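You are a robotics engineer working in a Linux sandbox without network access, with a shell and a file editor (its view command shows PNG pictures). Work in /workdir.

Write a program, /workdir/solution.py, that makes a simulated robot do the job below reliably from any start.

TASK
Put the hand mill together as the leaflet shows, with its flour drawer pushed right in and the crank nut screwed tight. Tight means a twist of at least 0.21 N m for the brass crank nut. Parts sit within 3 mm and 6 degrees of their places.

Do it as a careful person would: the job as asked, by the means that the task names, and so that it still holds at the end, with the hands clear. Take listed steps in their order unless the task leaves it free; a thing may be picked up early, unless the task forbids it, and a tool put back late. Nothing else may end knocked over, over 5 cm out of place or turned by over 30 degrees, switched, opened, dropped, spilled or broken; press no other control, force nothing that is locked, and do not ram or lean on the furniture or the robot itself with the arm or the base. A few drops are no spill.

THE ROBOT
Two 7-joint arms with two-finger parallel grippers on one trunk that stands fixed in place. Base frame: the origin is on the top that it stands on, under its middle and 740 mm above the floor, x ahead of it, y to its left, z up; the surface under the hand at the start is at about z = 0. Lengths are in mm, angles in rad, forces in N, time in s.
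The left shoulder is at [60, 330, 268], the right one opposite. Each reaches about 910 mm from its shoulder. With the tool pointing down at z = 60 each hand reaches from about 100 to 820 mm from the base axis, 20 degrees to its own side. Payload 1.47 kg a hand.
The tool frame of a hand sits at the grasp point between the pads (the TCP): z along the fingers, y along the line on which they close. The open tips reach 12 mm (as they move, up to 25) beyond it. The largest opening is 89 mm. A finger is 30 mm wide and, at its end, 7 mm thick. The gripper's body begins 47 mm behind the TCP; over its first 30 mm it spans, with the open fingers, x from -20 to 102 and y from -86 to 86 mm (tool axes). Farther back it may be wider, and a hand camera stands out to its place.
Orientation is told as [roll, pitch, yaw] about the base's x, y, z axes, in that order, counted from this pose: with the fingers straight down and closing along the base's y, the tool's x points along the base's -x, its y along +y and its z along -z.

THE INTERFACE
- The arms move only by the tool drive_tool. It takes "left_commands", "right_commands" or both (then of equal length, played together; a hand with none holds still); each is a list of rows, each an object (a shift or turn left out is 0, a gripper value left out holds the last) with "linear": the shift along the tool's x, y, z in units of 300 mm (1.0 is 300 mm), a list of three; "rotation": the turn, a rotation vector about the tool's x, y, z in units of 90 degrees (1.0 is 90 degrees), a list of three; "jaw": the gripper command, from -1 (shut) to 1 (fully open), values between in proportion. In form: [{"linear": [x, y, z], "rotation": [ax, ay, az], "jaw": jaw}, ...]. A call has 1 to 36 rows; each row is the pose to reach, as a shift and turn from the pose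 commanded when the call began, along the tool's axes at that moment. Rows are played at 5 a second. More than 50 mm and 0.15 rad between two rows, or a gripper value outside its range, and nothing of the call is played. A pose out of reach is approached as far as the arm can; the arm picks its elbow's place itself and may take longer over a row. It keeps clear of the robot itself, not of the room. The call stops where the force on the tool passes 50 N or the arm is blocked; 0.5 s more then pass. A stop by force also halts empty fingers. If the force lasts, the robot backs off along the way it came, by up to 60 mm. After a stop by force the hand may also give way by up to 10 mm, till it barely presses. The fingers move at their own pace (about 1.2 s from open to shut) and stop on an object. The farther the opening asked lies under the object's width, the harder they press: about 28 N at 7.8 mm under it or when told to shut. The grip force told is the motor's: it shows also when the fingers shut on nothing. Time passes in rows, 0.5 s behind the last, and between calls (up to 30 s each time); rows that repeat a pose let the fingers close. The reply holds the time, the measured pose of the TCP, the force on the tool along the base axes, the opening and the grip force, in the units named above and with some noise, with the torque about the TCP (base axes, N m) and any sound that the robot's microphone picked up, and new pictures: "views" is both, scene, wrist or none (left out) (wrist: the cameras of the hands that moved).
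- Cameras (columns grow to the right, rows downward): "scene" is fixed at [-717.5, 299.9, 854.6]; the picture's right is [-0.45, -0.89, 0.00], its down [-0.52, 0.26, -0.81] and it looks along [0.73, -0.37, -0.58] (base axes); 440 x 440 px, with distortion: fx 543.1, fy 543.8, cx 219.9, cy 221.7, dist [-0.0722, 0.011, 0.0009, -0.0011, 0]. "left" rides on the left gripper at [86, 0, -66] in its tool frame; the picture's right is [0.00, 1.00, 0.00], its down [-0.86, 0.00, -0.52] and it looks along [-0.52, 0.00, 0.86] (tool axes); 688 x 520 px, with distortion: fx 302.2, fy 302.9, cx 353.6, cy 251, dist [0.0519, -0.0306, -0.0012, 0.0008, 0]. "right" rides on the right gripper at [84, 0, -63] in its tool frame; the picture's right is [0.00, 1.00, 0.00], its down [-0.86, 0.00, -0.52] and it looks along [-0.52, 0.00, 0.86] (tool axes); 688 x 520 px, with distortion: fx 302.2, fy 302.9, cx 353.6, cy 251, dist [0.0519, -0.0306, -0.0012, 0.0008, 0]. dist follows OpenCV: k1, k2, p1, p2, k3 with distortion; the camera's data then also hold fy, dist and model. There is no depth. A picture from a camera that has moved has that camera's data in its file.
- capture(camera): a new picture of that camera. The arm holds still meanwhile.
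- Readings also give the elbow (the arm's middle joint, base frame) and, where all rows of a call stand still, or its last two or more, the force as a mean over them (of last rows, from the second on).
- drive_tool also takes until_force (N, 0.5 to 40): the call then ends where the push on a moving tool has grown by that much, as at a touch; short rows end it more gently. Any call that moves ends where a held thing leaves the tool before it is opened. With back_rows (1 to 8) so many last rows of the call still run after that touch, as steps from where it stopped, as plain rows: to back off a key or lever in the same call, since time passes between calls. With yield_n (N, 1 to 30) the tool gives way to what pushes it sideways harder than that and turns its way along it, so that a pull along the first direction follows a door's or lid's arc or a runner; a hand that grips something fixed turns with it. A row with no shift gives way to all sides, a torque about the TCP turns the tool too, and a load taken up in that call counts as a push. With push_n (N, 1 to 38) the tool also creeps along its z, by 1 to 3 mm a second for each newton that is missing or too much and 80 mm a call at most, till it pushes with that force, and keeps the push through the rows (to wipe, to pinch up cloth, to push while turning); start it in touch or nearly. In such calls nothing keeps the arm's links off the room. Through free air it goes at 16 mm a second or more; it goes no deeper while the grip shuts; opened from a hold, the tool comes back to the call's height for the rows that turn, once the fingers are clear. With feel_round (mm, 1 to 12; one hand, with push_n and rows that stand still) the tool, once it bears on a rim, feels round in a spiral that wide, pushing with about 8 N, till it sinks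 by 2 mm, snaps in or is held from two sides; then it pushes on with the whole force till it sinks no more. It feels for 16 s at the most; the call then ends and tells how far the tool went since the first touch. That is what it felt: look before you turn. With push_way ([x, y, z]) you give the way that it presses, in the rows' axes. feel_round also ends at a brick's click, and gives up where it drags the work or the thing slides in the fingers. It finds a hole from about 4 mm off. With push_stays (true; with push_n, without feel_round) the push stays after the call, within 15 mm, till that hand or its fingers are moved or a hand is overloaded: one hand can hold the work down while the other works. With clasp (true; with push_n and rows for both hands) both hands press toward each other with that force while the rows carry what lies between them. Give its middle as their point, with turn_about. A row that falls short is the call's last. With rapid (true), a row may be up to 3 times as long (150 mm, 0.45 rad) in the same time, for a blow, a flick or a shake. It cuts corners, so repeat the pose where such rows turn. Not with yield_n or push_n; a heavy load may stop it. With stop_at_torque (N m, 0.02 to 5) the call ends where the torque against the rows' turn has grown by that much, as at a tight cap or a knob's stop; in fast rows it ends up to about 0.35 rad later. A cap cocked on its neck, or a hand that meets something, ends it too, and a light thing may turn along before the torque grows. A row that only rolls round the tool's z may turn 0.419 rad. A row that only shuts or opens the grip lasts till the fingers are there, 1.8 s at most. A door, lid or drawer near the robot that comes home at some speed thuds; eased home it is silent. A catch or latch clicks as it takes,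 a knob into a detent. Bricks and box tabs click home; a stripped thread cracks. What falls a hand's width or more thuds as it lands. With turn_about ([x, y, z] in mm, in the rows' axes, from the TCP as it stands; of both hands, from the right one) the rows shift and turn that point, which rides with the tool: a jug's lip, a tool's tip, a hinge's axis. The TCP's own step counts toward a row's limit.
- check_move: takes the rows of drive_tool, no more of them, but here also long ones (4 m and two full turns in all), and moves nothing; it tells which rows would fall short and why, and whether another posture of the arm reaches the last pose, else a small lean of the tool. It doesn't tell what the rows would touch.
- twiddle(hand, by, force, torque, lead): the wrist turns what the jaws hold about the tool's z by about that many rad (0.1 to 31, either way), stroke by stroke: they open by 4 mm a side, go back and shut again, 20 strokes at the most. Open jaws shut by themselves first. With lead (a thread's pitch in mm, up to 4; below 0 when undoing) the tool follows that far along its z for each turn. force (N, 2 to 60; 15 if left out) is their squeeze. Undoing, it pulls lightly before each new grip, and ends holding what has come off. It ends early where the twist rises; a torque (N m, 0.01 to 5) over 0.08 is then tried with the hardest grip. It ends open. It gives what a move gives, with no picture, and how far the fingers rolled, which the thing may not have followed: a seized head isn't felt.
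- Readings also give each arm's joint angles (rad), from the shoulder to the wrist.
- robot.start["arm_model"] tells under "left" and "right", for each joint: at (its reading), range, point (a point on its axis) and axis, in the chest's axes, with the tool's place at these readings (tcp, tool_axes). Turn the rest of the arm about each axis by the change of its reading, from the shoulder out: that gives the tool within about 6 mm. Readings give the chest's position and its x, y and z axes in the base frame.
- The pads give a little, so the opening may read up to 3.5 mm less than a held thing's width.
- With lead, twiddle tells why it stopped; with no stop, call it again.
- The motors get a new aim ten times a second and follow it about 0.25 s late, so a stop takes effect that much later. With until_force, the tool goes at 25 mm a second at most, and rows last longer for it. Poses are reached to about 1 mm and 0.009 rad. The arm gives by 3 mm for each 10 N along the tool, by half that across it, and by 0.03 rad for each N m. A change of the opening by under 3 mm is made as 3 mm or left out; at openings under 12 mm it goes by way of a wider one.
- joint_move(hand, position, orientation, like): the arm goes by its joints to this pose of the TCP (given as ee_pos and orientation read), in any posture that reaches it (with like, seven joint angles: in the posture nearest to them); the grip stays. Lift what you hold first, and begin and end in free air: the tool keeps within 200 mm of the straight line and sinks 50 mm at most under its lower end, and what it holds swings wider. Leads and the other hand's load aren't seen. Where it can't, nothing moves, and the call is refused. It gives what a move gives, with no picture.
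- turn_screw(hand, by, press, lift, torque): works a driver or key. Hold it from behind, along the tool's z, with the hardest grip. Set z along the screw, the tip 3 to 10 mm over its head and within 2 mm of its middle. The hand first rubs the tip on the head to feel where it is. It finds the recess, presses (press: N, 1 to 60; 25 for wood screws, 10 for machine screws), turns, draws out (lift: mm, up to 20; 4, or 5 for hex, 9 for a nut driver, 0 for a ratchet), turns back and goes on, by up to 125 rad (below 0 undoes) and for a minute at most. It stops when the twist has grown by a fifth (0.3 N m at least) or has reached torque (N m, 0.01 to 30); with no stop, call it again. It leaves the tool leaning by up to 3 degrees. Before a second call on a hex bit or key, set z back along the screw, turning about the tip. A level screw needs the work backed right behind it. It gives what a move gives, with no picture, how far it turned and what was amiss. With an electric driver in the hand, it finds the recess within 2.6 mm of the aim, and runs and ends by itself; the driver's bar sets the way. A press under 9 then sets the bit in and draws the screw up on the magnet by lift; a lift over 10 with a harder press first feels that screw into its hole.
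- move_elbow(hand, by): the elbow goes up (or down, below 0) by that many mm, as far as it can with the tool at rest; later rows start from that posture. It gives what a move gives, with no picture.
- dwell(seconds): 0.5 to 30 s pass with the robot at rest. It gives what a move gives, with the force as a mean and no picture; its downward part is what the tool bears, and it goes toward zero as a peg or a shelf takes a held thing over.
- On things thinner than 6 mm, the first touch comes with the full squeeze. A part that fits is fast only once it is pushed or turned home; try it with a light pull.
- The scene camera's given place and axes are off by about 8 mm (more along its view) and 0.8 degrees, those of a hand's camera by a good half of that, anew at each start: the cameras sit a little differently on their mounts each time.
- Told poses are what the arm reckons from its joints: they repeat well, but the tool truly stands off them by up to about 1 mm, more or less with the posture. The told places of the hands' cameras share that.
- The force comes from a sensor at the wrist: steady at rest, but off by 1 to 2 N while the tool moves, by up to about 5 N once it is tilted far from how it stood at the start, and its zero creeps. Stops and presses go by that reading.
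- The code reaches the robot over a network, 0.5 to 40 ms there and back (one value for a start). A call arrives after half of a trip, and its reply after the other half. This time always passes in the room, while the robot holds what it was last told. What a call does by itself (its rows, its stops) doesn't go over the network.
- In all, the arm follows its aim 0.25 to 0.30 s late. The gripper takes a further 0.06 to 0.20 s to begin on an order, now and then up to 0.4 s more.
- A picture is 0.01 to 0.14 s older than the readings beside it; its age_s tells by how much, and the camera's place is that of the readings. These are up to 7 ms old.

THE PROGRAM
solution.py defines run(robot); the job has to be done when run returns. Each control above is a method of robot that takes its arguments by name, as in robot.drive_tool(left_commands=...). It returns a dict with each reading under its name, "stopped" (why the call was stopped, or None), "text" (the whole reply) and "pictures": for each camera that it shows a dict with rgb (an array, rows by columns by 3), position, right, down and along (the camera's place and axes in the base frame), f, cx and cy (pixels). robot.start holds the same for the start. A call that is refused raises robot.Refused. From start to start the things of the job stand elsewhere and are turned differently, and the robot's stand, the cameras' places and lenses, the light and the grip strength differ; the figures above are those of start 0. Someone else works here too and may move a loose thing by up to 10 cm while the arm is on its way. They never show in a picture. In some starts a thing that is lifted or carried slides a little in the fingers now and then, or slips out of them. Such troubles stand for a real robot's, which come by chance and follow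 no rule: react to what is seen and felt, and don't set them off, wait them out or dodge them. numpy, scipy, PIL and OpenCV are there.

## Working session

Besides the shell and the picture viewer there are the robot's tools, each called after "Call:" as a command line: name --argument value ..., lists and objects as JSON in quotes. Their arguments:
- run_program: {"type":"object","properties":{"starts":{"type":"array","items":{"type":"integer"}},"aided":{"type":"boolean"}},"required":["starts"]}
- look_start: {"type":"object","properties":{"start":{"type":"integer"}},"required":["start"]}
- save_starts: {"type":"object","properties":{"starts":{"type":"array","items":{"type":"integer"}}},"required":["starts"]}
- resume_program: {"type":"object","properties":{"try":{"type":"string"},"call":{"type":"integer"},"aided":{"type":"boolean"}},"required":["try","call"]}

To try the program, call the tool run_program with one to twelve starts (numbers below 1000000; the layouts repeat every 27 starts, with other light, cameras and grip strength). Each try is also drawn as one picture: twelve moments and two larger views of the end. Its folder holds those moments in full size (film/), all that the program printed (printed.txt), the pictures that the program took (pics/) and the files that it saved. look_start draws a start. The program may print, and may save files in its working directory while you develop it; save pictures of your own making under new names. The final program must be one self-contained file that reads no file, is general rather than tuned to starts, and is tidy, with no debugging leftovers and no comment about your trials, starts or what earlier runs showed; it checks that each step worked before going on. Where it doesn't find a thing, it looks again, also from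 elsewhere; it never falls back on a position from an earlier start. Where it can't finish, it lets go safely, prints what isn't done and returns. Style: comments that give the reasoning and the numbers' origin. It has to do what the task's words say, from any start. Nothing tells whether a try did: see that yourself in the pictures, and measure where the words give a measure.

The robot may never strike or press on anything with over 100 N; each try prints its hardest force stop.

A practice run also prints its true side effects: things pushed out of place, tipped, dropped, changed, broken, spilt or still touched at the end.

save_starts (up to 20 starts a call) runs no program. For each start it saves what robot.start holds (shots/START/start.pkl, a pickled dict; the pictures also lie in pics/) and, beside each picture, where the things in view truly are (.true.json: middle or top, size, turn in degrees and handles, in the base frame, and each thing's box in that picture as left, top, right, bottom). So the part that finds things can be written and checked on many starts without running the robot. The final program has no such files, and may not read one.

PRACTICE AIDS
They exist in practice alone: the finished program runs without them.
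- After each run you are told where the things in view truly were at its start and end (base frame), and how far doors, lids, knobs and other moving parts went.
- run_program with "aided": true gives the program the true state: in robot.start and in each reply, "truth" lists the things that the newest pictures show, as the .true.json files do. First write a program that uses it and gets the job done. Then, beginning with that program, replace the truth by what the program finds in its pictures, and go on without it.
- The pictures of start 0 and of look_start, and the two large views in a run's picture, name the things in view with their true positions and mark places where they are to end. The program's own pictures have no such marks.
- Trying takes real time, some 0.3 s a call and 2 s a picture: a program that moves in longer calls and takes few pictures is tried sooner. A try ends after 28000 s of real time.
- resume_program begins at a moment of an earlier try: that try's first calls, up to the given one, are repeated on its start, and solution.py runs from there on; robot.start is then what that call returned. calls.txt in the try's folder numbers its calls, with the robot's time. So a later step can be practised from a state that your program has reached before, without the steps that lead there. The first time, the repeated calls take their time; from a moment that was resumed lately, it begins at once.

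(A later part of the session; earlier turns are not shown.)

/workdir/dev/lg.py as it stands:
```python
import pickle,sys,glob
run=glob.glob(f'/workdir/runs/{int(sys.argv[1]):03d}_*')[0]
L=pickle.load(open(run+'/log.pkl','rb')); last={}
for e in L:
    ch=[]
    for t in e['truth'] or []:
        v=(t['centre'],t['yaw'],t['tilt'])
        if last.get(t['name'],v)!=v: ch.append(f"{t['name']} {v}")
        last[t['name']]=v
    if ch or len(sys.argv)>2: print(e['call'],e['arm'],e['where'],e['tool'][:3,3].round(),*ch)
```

```bash
cd /workdir; sed -i 's/glob.glob(f.\/workdir\/runs\/{int(sys.argv\[1\]):03d}_\*.)\[0\]/glob.glob("\/workdir\/runs\/*"+sys.argv[1].replace(":","_start"))[0]/' dev/lg.py; grep "^#" runs/012_start2/trace.txt | tail -32 | cut -c1-150; grep -A1 twiddle runs/012_start2/trace.txt | cut -c1-700 | tail -12; python3 dev/lg.py 12:2 | tail -14
```

```text
# base 0.9523809523809523
# cover at [ -0.09   0.46 132.4 ] force [ 0.   0.5 -0.5] opening 52.8
# cover at [  0.73   0.63 121.  ] force [-0.4  0.5  0.4] opening 52.8
# cover at [  0.7    0.41 120.5 ] force [-5.1  1.  15.1] opening 52.8
# grip 22.4 [-0.01  0.18  0.45 -0.   -0.   -0.  ] [ 0.   0.6 -0.2]
# lifted [-0.1  0.6 -1.1]
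# base 0.8951612903225806
# hopper at [ -0.28   0.15 152.5 ] force [ 0.2  0.3 -1.2] opening 22.4
# hopper at [ -0.05  -0.18 134.2 ] force [-0.7  0.5  0.6] opening 22.4
# hopper at [  1.3   0.8 130.6] force [-4.5  0.2 11.9] opening 22.4
# grip 14.3 [ 0.2   0.09 -0.43 -0.   -0.   -0.  ] [-0.2  0.9  0.9]
# lifted [ 0.2  0.5 -2. ]
# base 0.8391608391608392
# shaft at [  0.04  -0.54 200.4 ] force [ 0.1  0.4 -1.6] opening 14.3
# shaft at [  0.37   0.22 122.2 ] force [ 0.1  0.5 -1.6] opening 14.3
# shaft at [  3.48   1.34 109.31] force [-1.3  0.7 13.3] opening 14.3
# grip 24.8 [-0.22  0.05  0.48 -0.    0.    0.  ] [ 0.5  0.4 -0.1]
# lifted [-0.2  0.1 -1.3]
# base 0.9
# crank at [ -0.37   0.23 257.3 ] force [ 0.3  0.4 -1.1] opening 24.8
# crank at [  1.17   0.72 227.8 ] force [0.2 0.4 0.2] opening 24.8
# crank at [  1.73   0.47 226.31] force [ 0.1  0.5 12.2] opening 24.8
# grip 30.1 [ 0.09  0.13  0.39  0.   -0.    0.  ] [0.2 0.5 0.2]
# lifted [ 0.4  0.3 -0.6]
# base 0.8214285714285714
# nut at [  0.49  -0.15 257.  ] force [ 0.3  0.4 -0.5] opening 30.1
# nut at [  0.65  -0.13 247.1 ] force [0.6 0.8 0.2] opening 30.1
# nut at [  2.01   0.75 244.3 ] force [ 0.3  0.4 12.9] opening 30.1
# nut at [  0.76   1.87 237.8 ] force [ 0.4  0.2 -0.1] opening 45.1
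# nut at [ -1.37   1.29 235.  ] force [0.9 0.1 0.2] opening 44.1
# nut at [ -1.03   2.05 232.3 ] force [0.8 0.3 0.1] opening 44.1
# cpu 5 calls 219 pics 57
147 right place [ 301. -334.  199.] stone casing ([299.0, -334.0, 95.0], -90.0, 0) mill cover ([300.0, -334.0, 135.0], 25.0, 0) blue hopper ([301.0, -334.0, 164.0], 138.0, 0)
150 right place [ 300. -334.  253.] blue hopper ([300.0, -334.0, 164.0], 138.0, 0)
164 right place [ 300. -335.  342.] drive shaft ([300.0, -335.0, 288.0], -21.0, 0)
168 right place [ 302. -334.  235.] beige runner stone ([299.0, -334.0, 106.0], 162.0, 0) blue hopper ([301.0, -334.0, 165.0], 137.0, 1) drive shaft ([301.0, -334.0, 182.0], -20.0, 2)
171 right place [ 300. -334.  286.] mill cover ([299.0, -334.0, 135.0], 25.0, 0) blue hopper ([299.0, -334.0, 164.0], 138.0, 0) drive shaft ([299.0, -334.0, 182.0], -19.0, 0)
180 right pick [359. 204.  26.] mill crank ([359.0, 200.0, 23.0], -87.0, 0)
185 right place [ 299. -335.  298.] mill crank ([303.0, -336.0, 296.0], -20.0, 0)
189 right place [ 302. -335.  252.] blue hopper ([300.0, -334.0, 164.0], 138.0, 0) drive shaft ([300.0, -334.0, 182.0], -19.0, 1) mill crank ([306.0, -336.0, 251.0], -20.0, 1)
201 right pick [ 637. -359.   31.] brass crank nut ([637.0, -359.0, 9.0], -39.0, 0)
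206 right place [ 300. -336.  304.] brass crank nut ([301.0, -335.0, 282.0], -41.0, 0)
210 right place [ 302. -335.  276.] blue hopper ([300.0, -334.0, 164.0], 138.0, 1) drive shaft ([301.0, -334.0, 182.0], -18.0, 2) mill crank ([307.0, -336.0, 251.0], -19.0, 2) brass crank nut ([303.0, -335.0, 256.0], -40.0, 2)
212 right place [ 301. -333.  269.] beige runner stone ([299.0, -333.0, 106.0], 145.0, 0) blue hopper ([300.0, -333.0, 164.0], 138.0, 0) drive shaft ([300.0, -333.0, 182.0], -37.0, 1) mill crank ([305.0, -337.0, 251.0], -38.0, 1) brass crank nut ([301.0, -334.0, 253.0], -168.0, 1)
214 right place [ 299. -333.  266.] beige runner stone ([299.0, -333.0, 106.0], 140.0, 0) mill cover ([299.0, -333.0, 135.0], 25.0, 0) blue hopper ([299.0, -333.0, 164.0], 139.0, 0) drive shaft ([299.0, -333.0, 182.0], -37.0, 0) mill crank ([304.0, -337.0, 251.0], -38.0, 3) brass crank nut ([299.0, -333.0, 250.0], 141.0, 0)
216 right place [ 299. -332.  264.] grey bed stone ([298.0, -334.0, 74.0], 159.0, 0) beige runner stone ([298.0, -333.0, 106.0], -146.0, 0) drive shaft ([299.0, -333.0, 182.0], 31.0, 0) mill crank ([303.0, -331.0, 251.0], 31.0, 0) brass crank nut ([299.0, -333.0, 248.0], 3.0, 0)
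```

```bash
cd /workdir; grep -B1 -A1 "left the tool" runs/012_start[59]/trace.txt | cut -c1-230; python3 dev/lg.py 12:5 | tail -5; cat runs/012_start2/printed.txt | tail
```

```text
81 right run [ 222. -298.  200.] beige runner stone ([222.0, -298.0, 20.0], -68.0, 0)
90 right pick [ 221. -298.   27.] beige runner stone ([221.0, -298.0, 20.0], -68.0, 0)
95 right run [ 221. -298.  201.] beige runner stone ([224.0, -298.0, 20.0], -69.0, 0)
104 right pick [ 224. -297.   27.] beige runner stone ([224.0, -297.0, 20.0], -69.0, 0)
111 right run [ 412. -265.  200.] beige runner stone ([320.0, -25.0, 29.0], 112.0, 90) stone casing ([335.0, 39.0, 33.0], 48.0, 0) brass crank nut ([481.0, -172.0, 9.0], -68.0, 0)
cpu 5 calls 219 pics 57
```

```bash
cd /workdir; ls; wc -l dev/src/*.py dev/*.py; cat dev/build.sh; cat dev/src/00_head.py dev/src/10_kin.py
```

```text
__pycache__
dev
pics
runs
shots
solution.py
start0
   153 dev/src/00_head.py
   135 dev/src/10_kin.py
    68 dev/src/20_parts.py
    66 dev/src/22_mill.py
   105 dev/src/30_view.py
   118 dev/src/32_fit.py
   295 dev/src/40_move.py
   128 dev/src/50_room.py
   221 dev/src/60_job.py
    76 dev/common.py
    15 dev/e1.py
    19 dev/e2.py
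    32 dev/e3.py
    33 dev/e4.py
    19 dev/hook_aid.py
    70 dev/hook_log.py
    12 dev/k0.py
    45 dev/kin0.py
    13 dev/lay.py
    10 dev/lg.py
    15 dev/mont.py
    24 dev/plot.py
    28 dev/rect.py
    33 dev/sph.py
    23 dev/sph2.py
    11 dev/t_cam.py
    12 dev/t_d1.py
    13 dev/t_d2.py
    38 dev/t_d3.py
    17 dev/t_d4.py
     8 dev/t_fing.py
    20 dev/t_plan.py
    12 dev/t_wall.py
    11 dev/t_x.py
    15 dev/tri.py
    12 dev/truthmap.py
    58 dev/xlib.py
  1983 total
#!/bin/bash
# build.sh [hook files...]
cd /workdir; cat dev/src/*.py > solution.py
for h in "$@"; do cat dev/hook_$h.py >> solution.py; done
python3 -m py_compile solution.py && wc -l solution.py
"""Puts the hand mill together as its leaflet shows.

Lengths are in mm, angles in rad, forces in N; a pose is a 4 x 4 matrix in the base frame.
"""
import copy

import cv2
import numpy as np
from scipy.sparse.csgraph import dijkstra
from scipy.spatial import ConvexHull
from scipy.spatial.distance import cdist
from scipy.spatial.transform import Rotation


class Trouble(Exception):
    """A step did not work out; the text says what was seen or felt."""


class Slipped(Trouble):
    """The part is no longer in the hand."""


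# ---------------------------------------------------------------------------------------------
# Poses and solids
# ---------------------------------------------------------------------------------------------

def axis_turn(angle, i, j):
    """Rotation matrices that turn axis i toward axis j."""
    angle = np.asarray(angle, float)
    turn = np.zeros(angle.shape + (3, 3))
    turn[..., 3 - i - j, 3 - i - j] = 1
    turn[..., i, i] = turn[..., j, j] = np.cos(angle)
    turn[..., j, i] = np.sin(angle)
    turn[..., i, j] = -np.sin(angle)
    return turn


def rot_z(angle):
    return axis_turn(angle, 0, 1)


def rot_y(angle):
    return axis_turn(angle, 2, 0)


def wrap(angle, period=2 * np.pi):
    return (angle + period / 2) % period - period / 2


def pose_of(place=(0, 0, 0), turn=np.eye(3)):
    pose = np.eye(4)
    pose[:3, :3], pose[:3, 3] = turn, place
    return pose


def upright(x=0.0, y=0.0, z=0.0, yaw=0.0):
    return pose_of((x, y, z), rot_z(yaw))


def raised(pose, by):
    return upright(z=by) @ pose


def inverse(pose):
    return pose_of(-pose[:3, :3].T @ pose[:3, 3], pose[:3, :3].T)


def carried(pose, points):
    return points @ pose[:3, :3].T + pose[:3, 3]


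def small_move(six):
    """The pose made of a shift and a rotation vector."""
    return pose_of(six[:3], Rotation.from_rotvec(six[3:]).as_matrix())


def six_of(pose):
    return np.r_[pose[:3, 3], Rotation.from_matrix(pose[:3, :3]).as_rotvec()]


def yaw_of(pose):
    return np.arctan2(pose[1, 0] - pose[0, 1], pose[0, 0] + pose[1, 1])


def tilt_of(pose):
    return np.arccos(min(1.0, abs(pose[2, 2])))


def apart(a, b):
    return np.linalg.norm(a[:3, 3] - b[:3, 3])


# The tool's axes at orientation [0, 0, 0]: fingers down, closing along y.
DOWN = pose_of(turn=np.diag([-1.0, 1.0, -1.0]))


def block(x0, x1, y0, y1, z0, z1):
    """A solid is its pose and (half length, half width, half height, radius of its corners)."""
    return (upright((x0 + x1) / 2, (y0 + y1) / 2, (z0 + z1) / 2),
            np.array([(x1 - x0) / 2, (y1 - y0) / 2, (z1 - z0) / 2, 0.0]))


def drum(radius, z0, z1, x=0.0, y=0.0):
    return upright(x, y, (z0 + z1) / 2), np.array([0.0, 0.0, (z1 - z0) / 2, radius])


def placed(pose, solids):
    return [(pose @ own, size) for own, size in solids]


class Solids:
    """Solids stacked in arrays, for testing many points or rays at once."""

    def __init__(self, solids):
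        poses = np.array([pose for pose, _ in solids])
        self.size = np.array([size for _, size in solids], np.float32)
        self.axes = poses[:, :3, :3].transpose(1, 2, 0).reshape(3, -1).astype(np.float32)
        self.offset = np.einsum("mi,mij->jm", poses[:, :3, 3], poses[:, :3, :3]).astype(np.float32)

    def local(self, points):
        """x, y and z of each point in each solid's own axes."""
        flat = points.reshape(-1, 3).astype(np.float32) @ self.axes
        return np.moveaxis(flat.reshape(points.shape[:-1] + self.offset.shape) - self.offset, -2, 0)

    def outside_outline(self, x, y):
        u, v = np.abs(x) - self.size[:, 0], np.abs(y) - self.size[:, 1]
        return self.box_distance(u, v) - self.size[:, 3]

    @staticmethod
    def box_distance(u, v):
        a, b = np.maximum(u, 0), np.maximum(v, 0)
        return np.sqrt(a * a + b * b) + np.minimum(np.maximum(u, v), 0)

    def distance(self, points):
        x, y, z = self.local(points)
        return self.box_distance(self.outside_outline(x, y), np.abs(z) - self.size[:, 2])

    def hide(self, points, eye):
        """Which points lie behind a solid. The first 3 mm of a ray are left out, so that a
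        solid does not hide its own edges; the rest has to miss each outline by 0.3 mm."""
        way = eye - points
        way /= np.linalg.norm(way, axis=1, keepdims=True)
        start = self.local(points + 3 * way)
        step = self.local(eye)[:, None] - start
        with np.errstate(divide="ignore", invalid="ignore"):
            ends = (np.array([-1, 1])[:, None, None] * self.size[:, 2] - start[2]) / step[2]
            nearest = -(start[:2] * step[:2]).sum(0) / (step[:2] ** 2).sum(0)
        first, last = np.maximum(ends.min(0), 0), np.minimum(ends.max(0), 1)
        # Only the stretch of the ray near the solid needs testing.
        span = (self.size[:, :2].sum(1) + 1) / np.maximum(np.hypot(step[0], step[1]), 1)
        along = np.clip(nearest + np.linspace(-1, 1, 21)[:, None, None] * span, first, last)
        gap = self.outside_outline(start[0] + along * step[0], start[1] + along * step[1]).min(0)
        return ((first < last) & (gap < 0.3)).any(1)


# ---------------------------------------------------------------------------------------------
# The arms' build
# ---------------------------------------------------------------------------------------------
# From robot.start["arm_model"] with all joints turned to zero: the arm then points straight up,
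# its joints turn about z, y, z, y, z, y, z, and the left arm is the right one's mirror image.
# Joint angles in this file count the right arm's way for both.
UPPER_ARM = np.array([52.5, 0.0, 293.0])
FOREARM = np.array([-77.5, 0.0, 342.5])
WRIST_TO_TCP = np.array([-76.0, 0.0, 246.8])
FLANGE_TO_TOOL = np.diag([-1.0, -1.0, 1.0])
STRETCHED = np.arctan2(52.5, 293.0) + np.arctan2(77.5, 342.5)  # the elbow's angle at full reach


def beads(link, start, end, radius, count):
    """A row of spheres (link, x, y, z, radius) in a link's axes."""
    return [(link, *centre, radius) for centre in np.linspace(start, end, count)]


# The links as spheres, fitted to their outlines in pictures. The housings of elbow and wrist
# are covered on both sides.
LINKS = np.array(
    beads(0, (0, 0, -235), (0, 0, -85), 52, 5) + beads(0, (0, -10, -45), (0, -15, 0), 53, 2)
    + beads(1, (0, 72, 0), (0, 72, 135), 52, 4) + beads(1, (0, 10, 140), (0, 0, 190), 50, 2)
    + beads(2, (-52, 0, -60), (-45, -55, -45), 50, 2) + beads(2, (0, -60, 0), (0, 0, 0), 50, 2)
    + beads(3, (0, 60, 0), (-77, 60, 100), 48, 3) + beads(3, (-77, 10, 120), (-77, 0, 175), 46, 2)
    + beads(4, (0, 0, -125), (0, 0, -70), 43, 2) + beads(4, (0, -35, -10), (0, 35, -10), 45, 2)
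    + beads(5, (-35, 0, 0), (-76, 0, -5), 47, 2) + beads(5, (-76, 0, 40), (-76, 0, 80), 43, 2))

# The mast between the arms, triangulated from pictures: foot, bracket, leaning pole and head.
MAST = [drum(52, 0, 60), block(-105, 68, -32, 32, 60, 122), block(-200, -80, -65, 65, 770, 890),
        (pose_of((-88, 0, 430), rot_y(-0.253)), drum(26, -345, 345)[1])]


def finger_reach(opening):
    """How far the tips stand beyond the TCP: they swing on 55 mm links, 12 when open, 25 at most."""
    return np.sqrt(55.0 ** 2 - (opening / 2 - 8.9) ** 2) - 30.0


def hand_spheres(opening):
    """Fingers, knuckles, body, plug, cable box and camera as (x, y, z, radius) in tool axes."""
    tip, pad = finger_reach(opening), opening / 2
    half = [(x, pad + 3.5, tip - 4, 4) for x in (-11, -4, 4, 11)]
    half += [(x, pad + 6.5, tip - back, 7) for x in (-9, 0, 9) for back in (14, 27, 40)]
    half += [(0, pad + 14, tip - 58, 15), (0, pad + 30, tip - 77, 15), (0, pad / 2 + 40, -80, 14)]
    half += [(0, 12, -70, 23), (0, 34, -70, 23), (0, 24, -100, 30), (0, 18, -135, 35),
             (0, 42, -165, 14)]
    middle = [(87, 0, -71, 21), (92, 0, -88, 21), (68, 0, -103, 11), (48, 0, -119, 11),
              (-38, 0, -98, 22), (-38, 0, -114, 22)]
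    return np.array(half + [(x, -y, z, r) for x, y, z, r in half] + middle, float)


class Build:
    """One arm's kinematics."""

    def __init__(self, name, start):
        model = start["arm_model"][name]
        self.name = name
        self.shoulder = np.add(start["chest position"], model["point"][0])
        self.mirror = np.sign(model["axis"][0][2])
        self.signs = np.array([self.mirror, 1] * 3 + [self.mirror])
        self.low, self.high = np.sort(np.array(model["range"]) * self.signs[:, None], axis=1).T

    def frames(self, q):
        """Origins and axes of the seven links, the last one being the tool's."""
        axes, turn = [], np.eye(3)
        for joint in range(7):
            turn = turn @ (rot_y if joint % 2 else rot_z)(q[..., joint])
            axes.append(turn)
        axes[6] = axes[6] @ FLANGE_TO_TOOL
        shoulder = self.shoulder + 0 * q[..., :3]
        elbow = shoulder + axes[2] @ UPPER_ARM
        wrist = elbow + axes[3] @ FOREARM
        tcp = wrist + axes[5] @ WRIST_TO_TCP
        return (np.stack([shoulder, shoulder, elbow, elbow, wrist, wrist, tcp], -2),
                np.stack(axes, -3))

    def tool_at(self, q):
        origins, axes = self.frames(q)
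        return pose_of(origins[6], axes[6])

    def spheres(self, q, hand):
        """Centres and radii of the links' spheres, followed by those of the hand."""
        origins, axes = self.frames(q)
        link = np.r_[LINKS[:, 0].astype(int), np.full(len(hand), 6)]
        own = np.r_[LINKS[:, 1:4] * [1, self.mirror, 1], hand[:, :3]]
        centres = origins[..., link, :] + np.einsum("...nij,nj->...ni", axes[..., link, :, :], own)
        return centres, np.r_[LINKS[:, 4], hand[:, 3]]

    def postures(self, tool):
        """All postures that reach a pose, for a fine row of angles of the last joint.

        That angle fixes the wrist; its distance from the shoulder fixes the elbow's angle; the
        forearm has to stand square to the sixth axis (two ways); the shoulder follows (two ways).
        """
        q7 = np.linspace(self.low[6], self.high[6], 161)
        link6 = tool[:3, :3] @ FLANGE_TO_TOOL @ rot_z(-q7)
        x6, z6 = link6[..., 0], link6[..., 2]
        span = tool[:3, 3] - link6 @ WRIST_TO_TCP - self.shoulder
        upper, fore = np.linalg.norm(UPPER_ARM), np.linalg.norm(FOREARM)
        bend = ((span ** 2).sum(1) - upper ** 2 - fore ** 2) / (2 * upper * fore)
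        q4 = STRETCHED + np.arccos(np.clip(bend, -1, 1))
        span4 = rot_y(-q4) @ UPPER_ARM + FOREARM
        a, b = (span * z6).sum(1), -(span * x6).sum(1)
        lean = span4[:, 2] / np.hypot(a, b)
        found = []
        for side in (1, -1):
            q6 = wrap(np.arctan2(b, a) + side * np.arccos(np.clip(lean, -1, 1)))
            cos6, sin6 = np.cos(q6)[:, None], np.sin(q6)[:, None]
            z4, x5 = z6 * cos6 - x6 * sin6, z6 * sin6 + x6 * cos6
            x4 = (span - span4[:, 2:] * z4) / span4[:, :1]
            y4 = np.cross(z4, x4)
            q5 = np.arctan2((x5 * y4).sum(1), (x5 * x4).sum(1))
            link3 = np.stack([x4, y4, z4], -1) @ rot_y(-q4)
            for flip in (1, -1):
                q = np.stack([np.arctan2(flip * link3[:, 1, 2], flip * link3[:, 0, 2]),
                              flip * np.arccos(np.clip(link3[:, 2, 2], -1, 1)),
                              np.arctan2(flip * link3[:, 2, 1], -flip * link3[:, 2, 0]),
                              q4, q5, q6, q7], -1)
                found.append(q[(np.abs(bend) < 1) & (np.abs(lean) < 1)])
        q = np.concatenate(found)
        return q[(self.room_to_limits(q).min(1) > 0.08) & (q[:, 3] > STRETCHED + 0.12)]

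    def room_to_limits(self, q):
        return np.minimum(q - self.low, self.high - q)

    def strain(self, q):
        """How awkward postures are: joints near their ends, the elbow swung out of the upright
        plane, the wrist bent backward, or the arm near a posture where it loses a direction."""
        ends = (np.maximum(0.45 - self.room_to_limits(q), 0) ** 2).sum(-1)
        swung = 0.25 * q[..., 2] ** 2 + 0.15 * np.minimum(np.abs(q[..., 4]), 2) ** 2
        singular = (np.maximum(0.4 - np.abs(q[..., 5]), 0) ** 2
                    + np.maximum(STRETCHED + 0.5 - q[..., 3], 0) ** 2)
        return 20 * ends + swung + 15 * singular + 2.0 * (q[..., 5] < 0) + 0.02 * q[..., 6] ** 2
```

```bash
cd /workdir; cat dev/src/20_parts.py dev/src/22_mill.py dev/src/30_view.py
```

```text
# ---------------------------------------------------------------------------------------------
# Describing things
# ---------------------------------------------------------------------------------------------
# An edge is a row of marks: place (3), the way out of the material (3), the way along (3),
# side and step. side: some edges show well only where the wall at them faces away from the camera
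# (FAR) or toward it (NEAR). step: 1 where the picture gets brighter going out, -1 darker, 0 either.
ANY, FAR, NEAR = 0, -1, 1


def circle(radius, z, side=ANY, step=0, x=0.0, y=0.0):
    """A negative radius is a hole's."""
    angles = np.linspace(0, 2 * np.pi, 4 * int(3 + abs(radius) / 3), endpoint=False)
    out = rot_z(angles)[..., 0]
    return np.c_[out * abs(radius) + (x, y, z), out * np.sign(radius), rot_z(angles)[..., 1],
                 np.tile([side, step], (len(out), 1))]


def line(start, end, out, side=ANY, step=0):
    length = np.linalg.norm(np.subtract(end, start))
    count = 4 + int(length / 6)
    # The ends are left out: corners are rounded.
    places = np.linspace(start, end, 2 * count + 3)[2:-2:2]
    return np.c_[places, np.tile([*out, *np.subtract(end, start) / length, side, step], (count, 1))]


def rectangle(x0, x1, y0, y1, z, side=ANY, step=0, hole=False):
    corners = np.array([(x0, y0, z), (x1, y0, z), (x1, y1, z), (x0, y1, z), (x0, y0, z)], float)
    outs = np.array([(0, -1, 0), (1, 0, 0), (0, 1, 0), (-1, 0, 0)]) * (-1 if hole else 1)
    return np.concatenate([line(corners[k], corners[k + 1], outs[k], side, step) for k in range(4)])


def square(width, z, side=ANY, step=0):
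    """A negative width is a hole's."""
    half = abs(width) / 2
    return rectangle(-half, half, -half, half, z, side, step, hole=width < 0)


class Thing:
    """Something on the table: its shape, and where it is known to be."""

    def __init__(self, name, solids, edges, patches=(), symmetry=1, margin=2.0):
        """symmetry: how many turns about z look alike; 0 for a round thing."""
        self.name, self.solids, self.patches = name, solids, patches
        self.edges = np.concatenate(edges)
        self.symmetry, self.margin = symmetry, margin
        self.height = max(pose[2, 3] + size[2] for pose, size in solids)
        self.pose = None  # in the base frame, while it stands
        self.in_hand = None  # in the tool's axes, while it is held

    @property
    def held(self):
        return self.in_hand is not None


def open_fingers():
    """The outline that the open fingers show to their hand's camera, in tool axes."""
    edges = []
    for side in (1, -1):
        pad, back = 44.4 * side, 51.4 * side
        edges += [line((-13, pad, 12), (13, pad, 12), (0, -side, 0), step=1),
                  line((-15, pad, 10), (-15, pad, -26), (0, -side, 0), step=1),
                  line((15, 47 * side, 12), (15, back, 12), (0, 0, 1), step=1),
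                  line((15, back, 10), (15, back, -3), (0, side, 0), step=1)]
    fingers = Thing("fingers", [drum(1, 0, 1)], edges)
    fingers.in_hand = np.eye(4)
    return fingers


# The leaflet is an A3 sheet that leans at 63 degrees; this is the middle of its lower edge.
SHEET = pose_of((0, -96.5, 0), axis_turn(np.radians(63), 1, 2))


def mill_things():
    """The mill's parts and what else stands on the table, as measured in close-up pictures.

    Each has its origin at its foot, on the mill's axis; the drawer's lies at the foot of its
    front's inner face. The base's and the drawer's fronts look along -y, the crank's knob along x.
    """
    return {thing.name: thing for thing in [
        Thing("base",
              [block(-75, 75, -115, 75, 0, 14), block(-65, 65, -70, 65, 14, 62), drum(49, 62, 70),
               block(-10, 10, -10, 10, 70, 84), drum(5, 84, 98)],
              [line((-74.7, -114.7, 13.4), (74.7, -114.7, 13.4), (0, -1, 0), FAR, 1),
               line((-74.7, -114.7, 13.4), (-74.7, 74.7, 13.4), (-1, 0, 0), FAR, 1),
               line((74.7, -114.7, 13.4), (74.7, 74.7, 13.4), (1, 0, 0), FAR, 1),
               line((-74.7, 74.7, 13.4), (74.7, 74.7, 13.4), (0, 1, 0), FAR, 1),
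               line((-65, -69.8, 61.2), (65, -69.8, 61.2), (0, -1, 0), ANY, -1),
               line((-64.8, -70, 61.2), (-64.8, 65, 61.2), (-1, 0, 0), ANY, -1),
               line((64.8, -70, 61.2), (64.8, 65, 61.2), (1, 0, 0), ANY, -1),
               line((-65, 64.8, 61.2), (65, 64.8, 61.2), (0, 1, 0), ANY, -1),
               circle(48.8, 70, FAR, 1), circle(48.6, 62, NEAR, 1), circle(-42.4, 69, FAR, 1)],
              margin=1.5),
        Thing("drawer",
              [block(-28, 28, 0, 70, 0, 29), block(-31, 31, -8, 0, 0, 39), block(-9.5, 9.5, -30, -8, 10, 29)],
              [line((-28, 0, 28.5), (-28, 70, 28.5), (-1, 0, 0), FAR, -1),
               line((28, 0, 28.5), (28, 70, 28.5), (1, 0, 0), FAR, -1),
               line((-28, 70, 28.5), (28, 70, 28.5), (0, 1, 0), FAR, -1),
               line((-24, 4, 28.5), (-24, 66, 28.5), (1, 0, 0), FAR, -1),
               line((24, 4, 28.5), (24, 66, 28.5), (-1, 0, 0), FAR, -1),
               line((-24, 66, 28.5), (24, 66, 28.5), (0, -1, 0), FAR, -1),
               line((-31, -8, 38.5), (31, -8, 38.5), (0, -1, 0), FAR),
               line((-31, 0, 38.5), (31, 0, 38.5), (0, 1, 0), FAR),
               line((-31, -8, 0), (31, -8, 0), (0, -1, 0), NEAR),
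               line((-31, -8, 38.5), (-31, 0, 38.5), (-1, 0, 0), FAR),
               line((31, -8, 38.5), (31, 0, 38.5), (1, 0, 0), FAR)]),
        Thing("bed stone", [drum(29, 0, 24)],
              [circle(28.9, 23.7), square(-19.9, 24, ANY, -1)], symmetry=4),
        Thing("runner stone", [drum(29, 0, 24), drum(12.3, 24, 40)],
              [circle(29, 23.6, ANY, -1), circle(12.3, 39.6, ANY, -1), square(-14.3, 40, FAR, -1)], symmetry=4),
        Thing("casing", [drum(42, 0, 66)],
              [circle(42, 65.6, ANY, -1), circle(-33.1, 64.3, FAR, -1), circle(42, 0, NEAR)], symmetry=0),
        Thing("cover", [drum(42, 7, 15), drum(27, 15, 27), drum(31, 0, 7)],
              [circle(42, 14.6, ANY), circle(27, 27, NEAR, -1), circle(-19.7, 25.5, ANY, -1)], symmetry=0),
        Thing("hopper", [drum(17.5, 0, 12), drum(30, 12, 36), drum(44, 36, 60)],
              [circle(44, 59.5, FAR), circle(-40.8, 60, FAR), circle(11.2, 60, ANY, -1), circle(-9.5, 60, FAR, -1)], symmetry=0),
        Thing("holder", [block(-40, 40, -40, 40, 0, 8), drum(15, 8, 40)],
              [square(79.6, 8, FAR), square(79, 0, NEAR)], symmetry=4),
        Thing("shaft", [drum(7.2, 0, 121), drum(5, 121, 144)], [circle(4, 144, FAR, -1)], symmetry=4),
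        Thing("crank",
              [block(-55, 76, -8, 8, 0, 4), drum(12.5, 0, 11), drum(18, 0, 13, x=-55), drum(11, 4, 46, x=70)],
              [circle(12.6, 10.5, FAR, 1), circle(18.1, 12.5, FAR, 1, x=-55), square(-11.2, 11, FAR),
               line((13, 8, 3.5), (58, 8, 3.5), (0, 1, 0), FAR, 1), line((13, -8, 3.5), (58, -8, 3.5), (0, -1, 0), FAR, 1),
               line((-36, 8, 3.5), (-13, 8, 3.5), (0, 1, 0), FAR, 1), line((-36, -8, 3.5), (-13, -8, 3.5), (0, -1, 0), FAR, 1),
               circle(18, 3, NEAR, 1, x=-55)]),
        Thing("nut", [drum(14.7, 0, 17)],
              [circle(14.7, 17, ANY, -1), circle(-4.1, 16.6, ANY, -1)], symmetry=0),
        Thing("leaflet",
              [(SHEET @ upright(0, 148.5, -15), np.array([210, 148.5, 16, 0])), block(-210, 210, 20, 97, 0, 235)],
              [line((-210, -96, 2), (210, -96, 2), (0, -1, 0), ANY, -1),
               line((-210, -96, 2), (-210, 38, 265), (-1, 0, 0), ANY, -1),
               line((210, -96, 2), (210, 38, 265), (1, 0, 0), ANY, -1)], margin=6),
    ]}


# ---------------------------------------------------------------------------------------------
# Pictures
# ---------------------------------------------------------------------------------------------

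def told_pose(picture):
    axes = np.array([picture["right"], picture["down"], picture["along"]]).T
    return pose_of(picture["position"], Rotation.from_matrix(axes).as_matrix())


class View:
    """One picture, with its camera and with the robot's own parts that stand in it."""

    def __init__(self, picture, tool, mount, robot_spheres):
        """mount: the camera's error (shift, rotation vector), shared by all its pictures."""
        self.rgb = np.asarray(picture["rgb"], np.float32)
        self.smooth = cv2.GaussianBlur(self.rgb, (0, 0), 0.7)
        self.tool = tool
        self.told = told_pose(picture)
        self.mount = mount
        self.focal = np.array([picture["f"], picture.get("fy", picture["f"])])
        self.middle = np.array([picture["cx"], picture["cy"]])
        self.distortion = picture.get("dist", np.zeros(5))
        self.robot_spheres = robot_spheres
        self.draw_robot()
        red, green, blue = cv2.split(self.smooth)
        # The table is the only large thing in the room that is blue-green.
        self.table = ((green > 1.15 * red + 3) & (blue > red + 2) & (green > 0.9 * blue)
                      & (green > 25))

    @property
    def pose(self):
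        return self.told @ small_move(self.mount)

    def pixels_of(self, local):
        """Pixels of points in the camera's axes; far off the picture for those out of sight."""
        depth = np.maximum(local[..., 2], 1e-3)
        x, y = local[..., 0] / depth, local[..., 1] / depth
        r2 = x * x + y * y
        k1, k2, p1, p2, k3 = self.distortion
        gain = 1 + r2 * (k1 + r2 * (k2 + r2 * k3))
        bent = np.stack([x * gain + 2 * p1 * x * y + p2 * (r2 + 2 * x * x),
                         y * gain + p1 * (r2 + 2 * y * y) + 2 * p2 * x * y], -1)
        # Beyond the picture's corners (r2 = 2.1) the lens's polynomial folds back.
        return np.where(r2[..., None] < 2.3, bent * self.focal + self.middle, -1000.0)

    def project(self, points):
        return self.pixels_of(carried(inverse(self.pose), points))

    @staticmethod
    def sample(image, pixels, outside=0):
        grid = pixels.reshape(len(pixels), -1, 2).astype(np.float32)
        values = cv2.remap(image, grid, None, cv2.INTER_LINEAR, borderValue=outside)
        return values.reshape(pixels.shape[:-1] + image.shape[2:])

    def draw_robot(self):
        """For each pixel, how far the robot's own parts let the camera see."""
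        self.sight = np.full(self.rgb.shape[:2], 1e4, np.float32)
        centres, radii = self.robot_spheres
        local = carried(inverse(self.pose), centres)
        distance = np.linalg.norm(local, axis=1)
        angles = np.linspace(0, 2 * np.pi, 14, endpoint=False)[:, None]
        for k in np.argsort(-distance):
            radius = radii[k] + 2.5
            if local[k, 2] > 10 and distance[k] > radius + 25:
                u = np.cross(local[k], [0.01, 1, 0])
                v = np.cross(local[k], u)
                rim = np.cos(angles) * u / np.linalg.norm(u) + np.sin(angles) * v / np.linalg.norm(v)
                rim = local[k] + rim * radius / np.sqrt(1 - (radius / distance[k]) ** 2)
                pixels = rim[:, :2] / np.maximum(rim[:, 2:], 5) * self.focal + self.middle
                cv2.fillConvexPoly(self.sight, cv2.convexHull(pixels.round().astype(np.int32)),
                                   float(distance[k] - radius))
        cv2.rectangle(self.sight, (0, 0), (self.rgb.shape[1] - 1, self.rgb.shape[0] - 1), 0, 7)

    def shows(self, points, pixels):
        """Which points lie in the picture and not behind the robot."""
        nearest = self.sample(self.sight, np.round(pixels))
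        return nearest > np.linalg.norm(points - self.pose[:3, 3], axis=-1)


def grid_points(xs, ys, z):
    return np.stack(np.broadcast_arrays(xs[:, None], ys, float(z)), -1)


def find_walls(views, known_free):
    """Lines (nx, ny, d) ahead of the robot beyond which a wall may stand.

    The wall stands behind the table, so no wall lies in the convex hull of all the table that
    was seen and of the places where the arms were.
    """
    xs, ys = np.arange(-300, 1300, 6.0), np.arange(-1200, 1200, 6.0)
    points = grid_points(xs, ys, 0)
    table = np.zeros(points.shape[:2], np.uint8)
    for view in views:
        # At a flat angle a small error of the camera moves a point far.
        eye = view.pose[:3, 3]
        steep = np.linalg.norm(points - eye, axis=-1) < 2.2 * eye[2]
        table |= steep & (view.sample(np.float32(view.table), view.project(points)) > 0.9)
    table = cv2.morphologyEx(table, cv2.MORPH_OPEN, np.ones((7, 7), np.uint8))
    # Gaps that things and arms leave are bridged; stray green in the room is left out.
    _, patches = cv2.connectedComponents(cv2.dilate(table, np.ones((13, 13), np.uint8)))
    main = np.bincount(patches[table > 0], minlength=1).argmax()
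    lines = ConvexHull(np.r_[points[(table > 0) & (patches == main), :2], known_free]).equations
    return lines[lines[:, 0] > 0.3]
```

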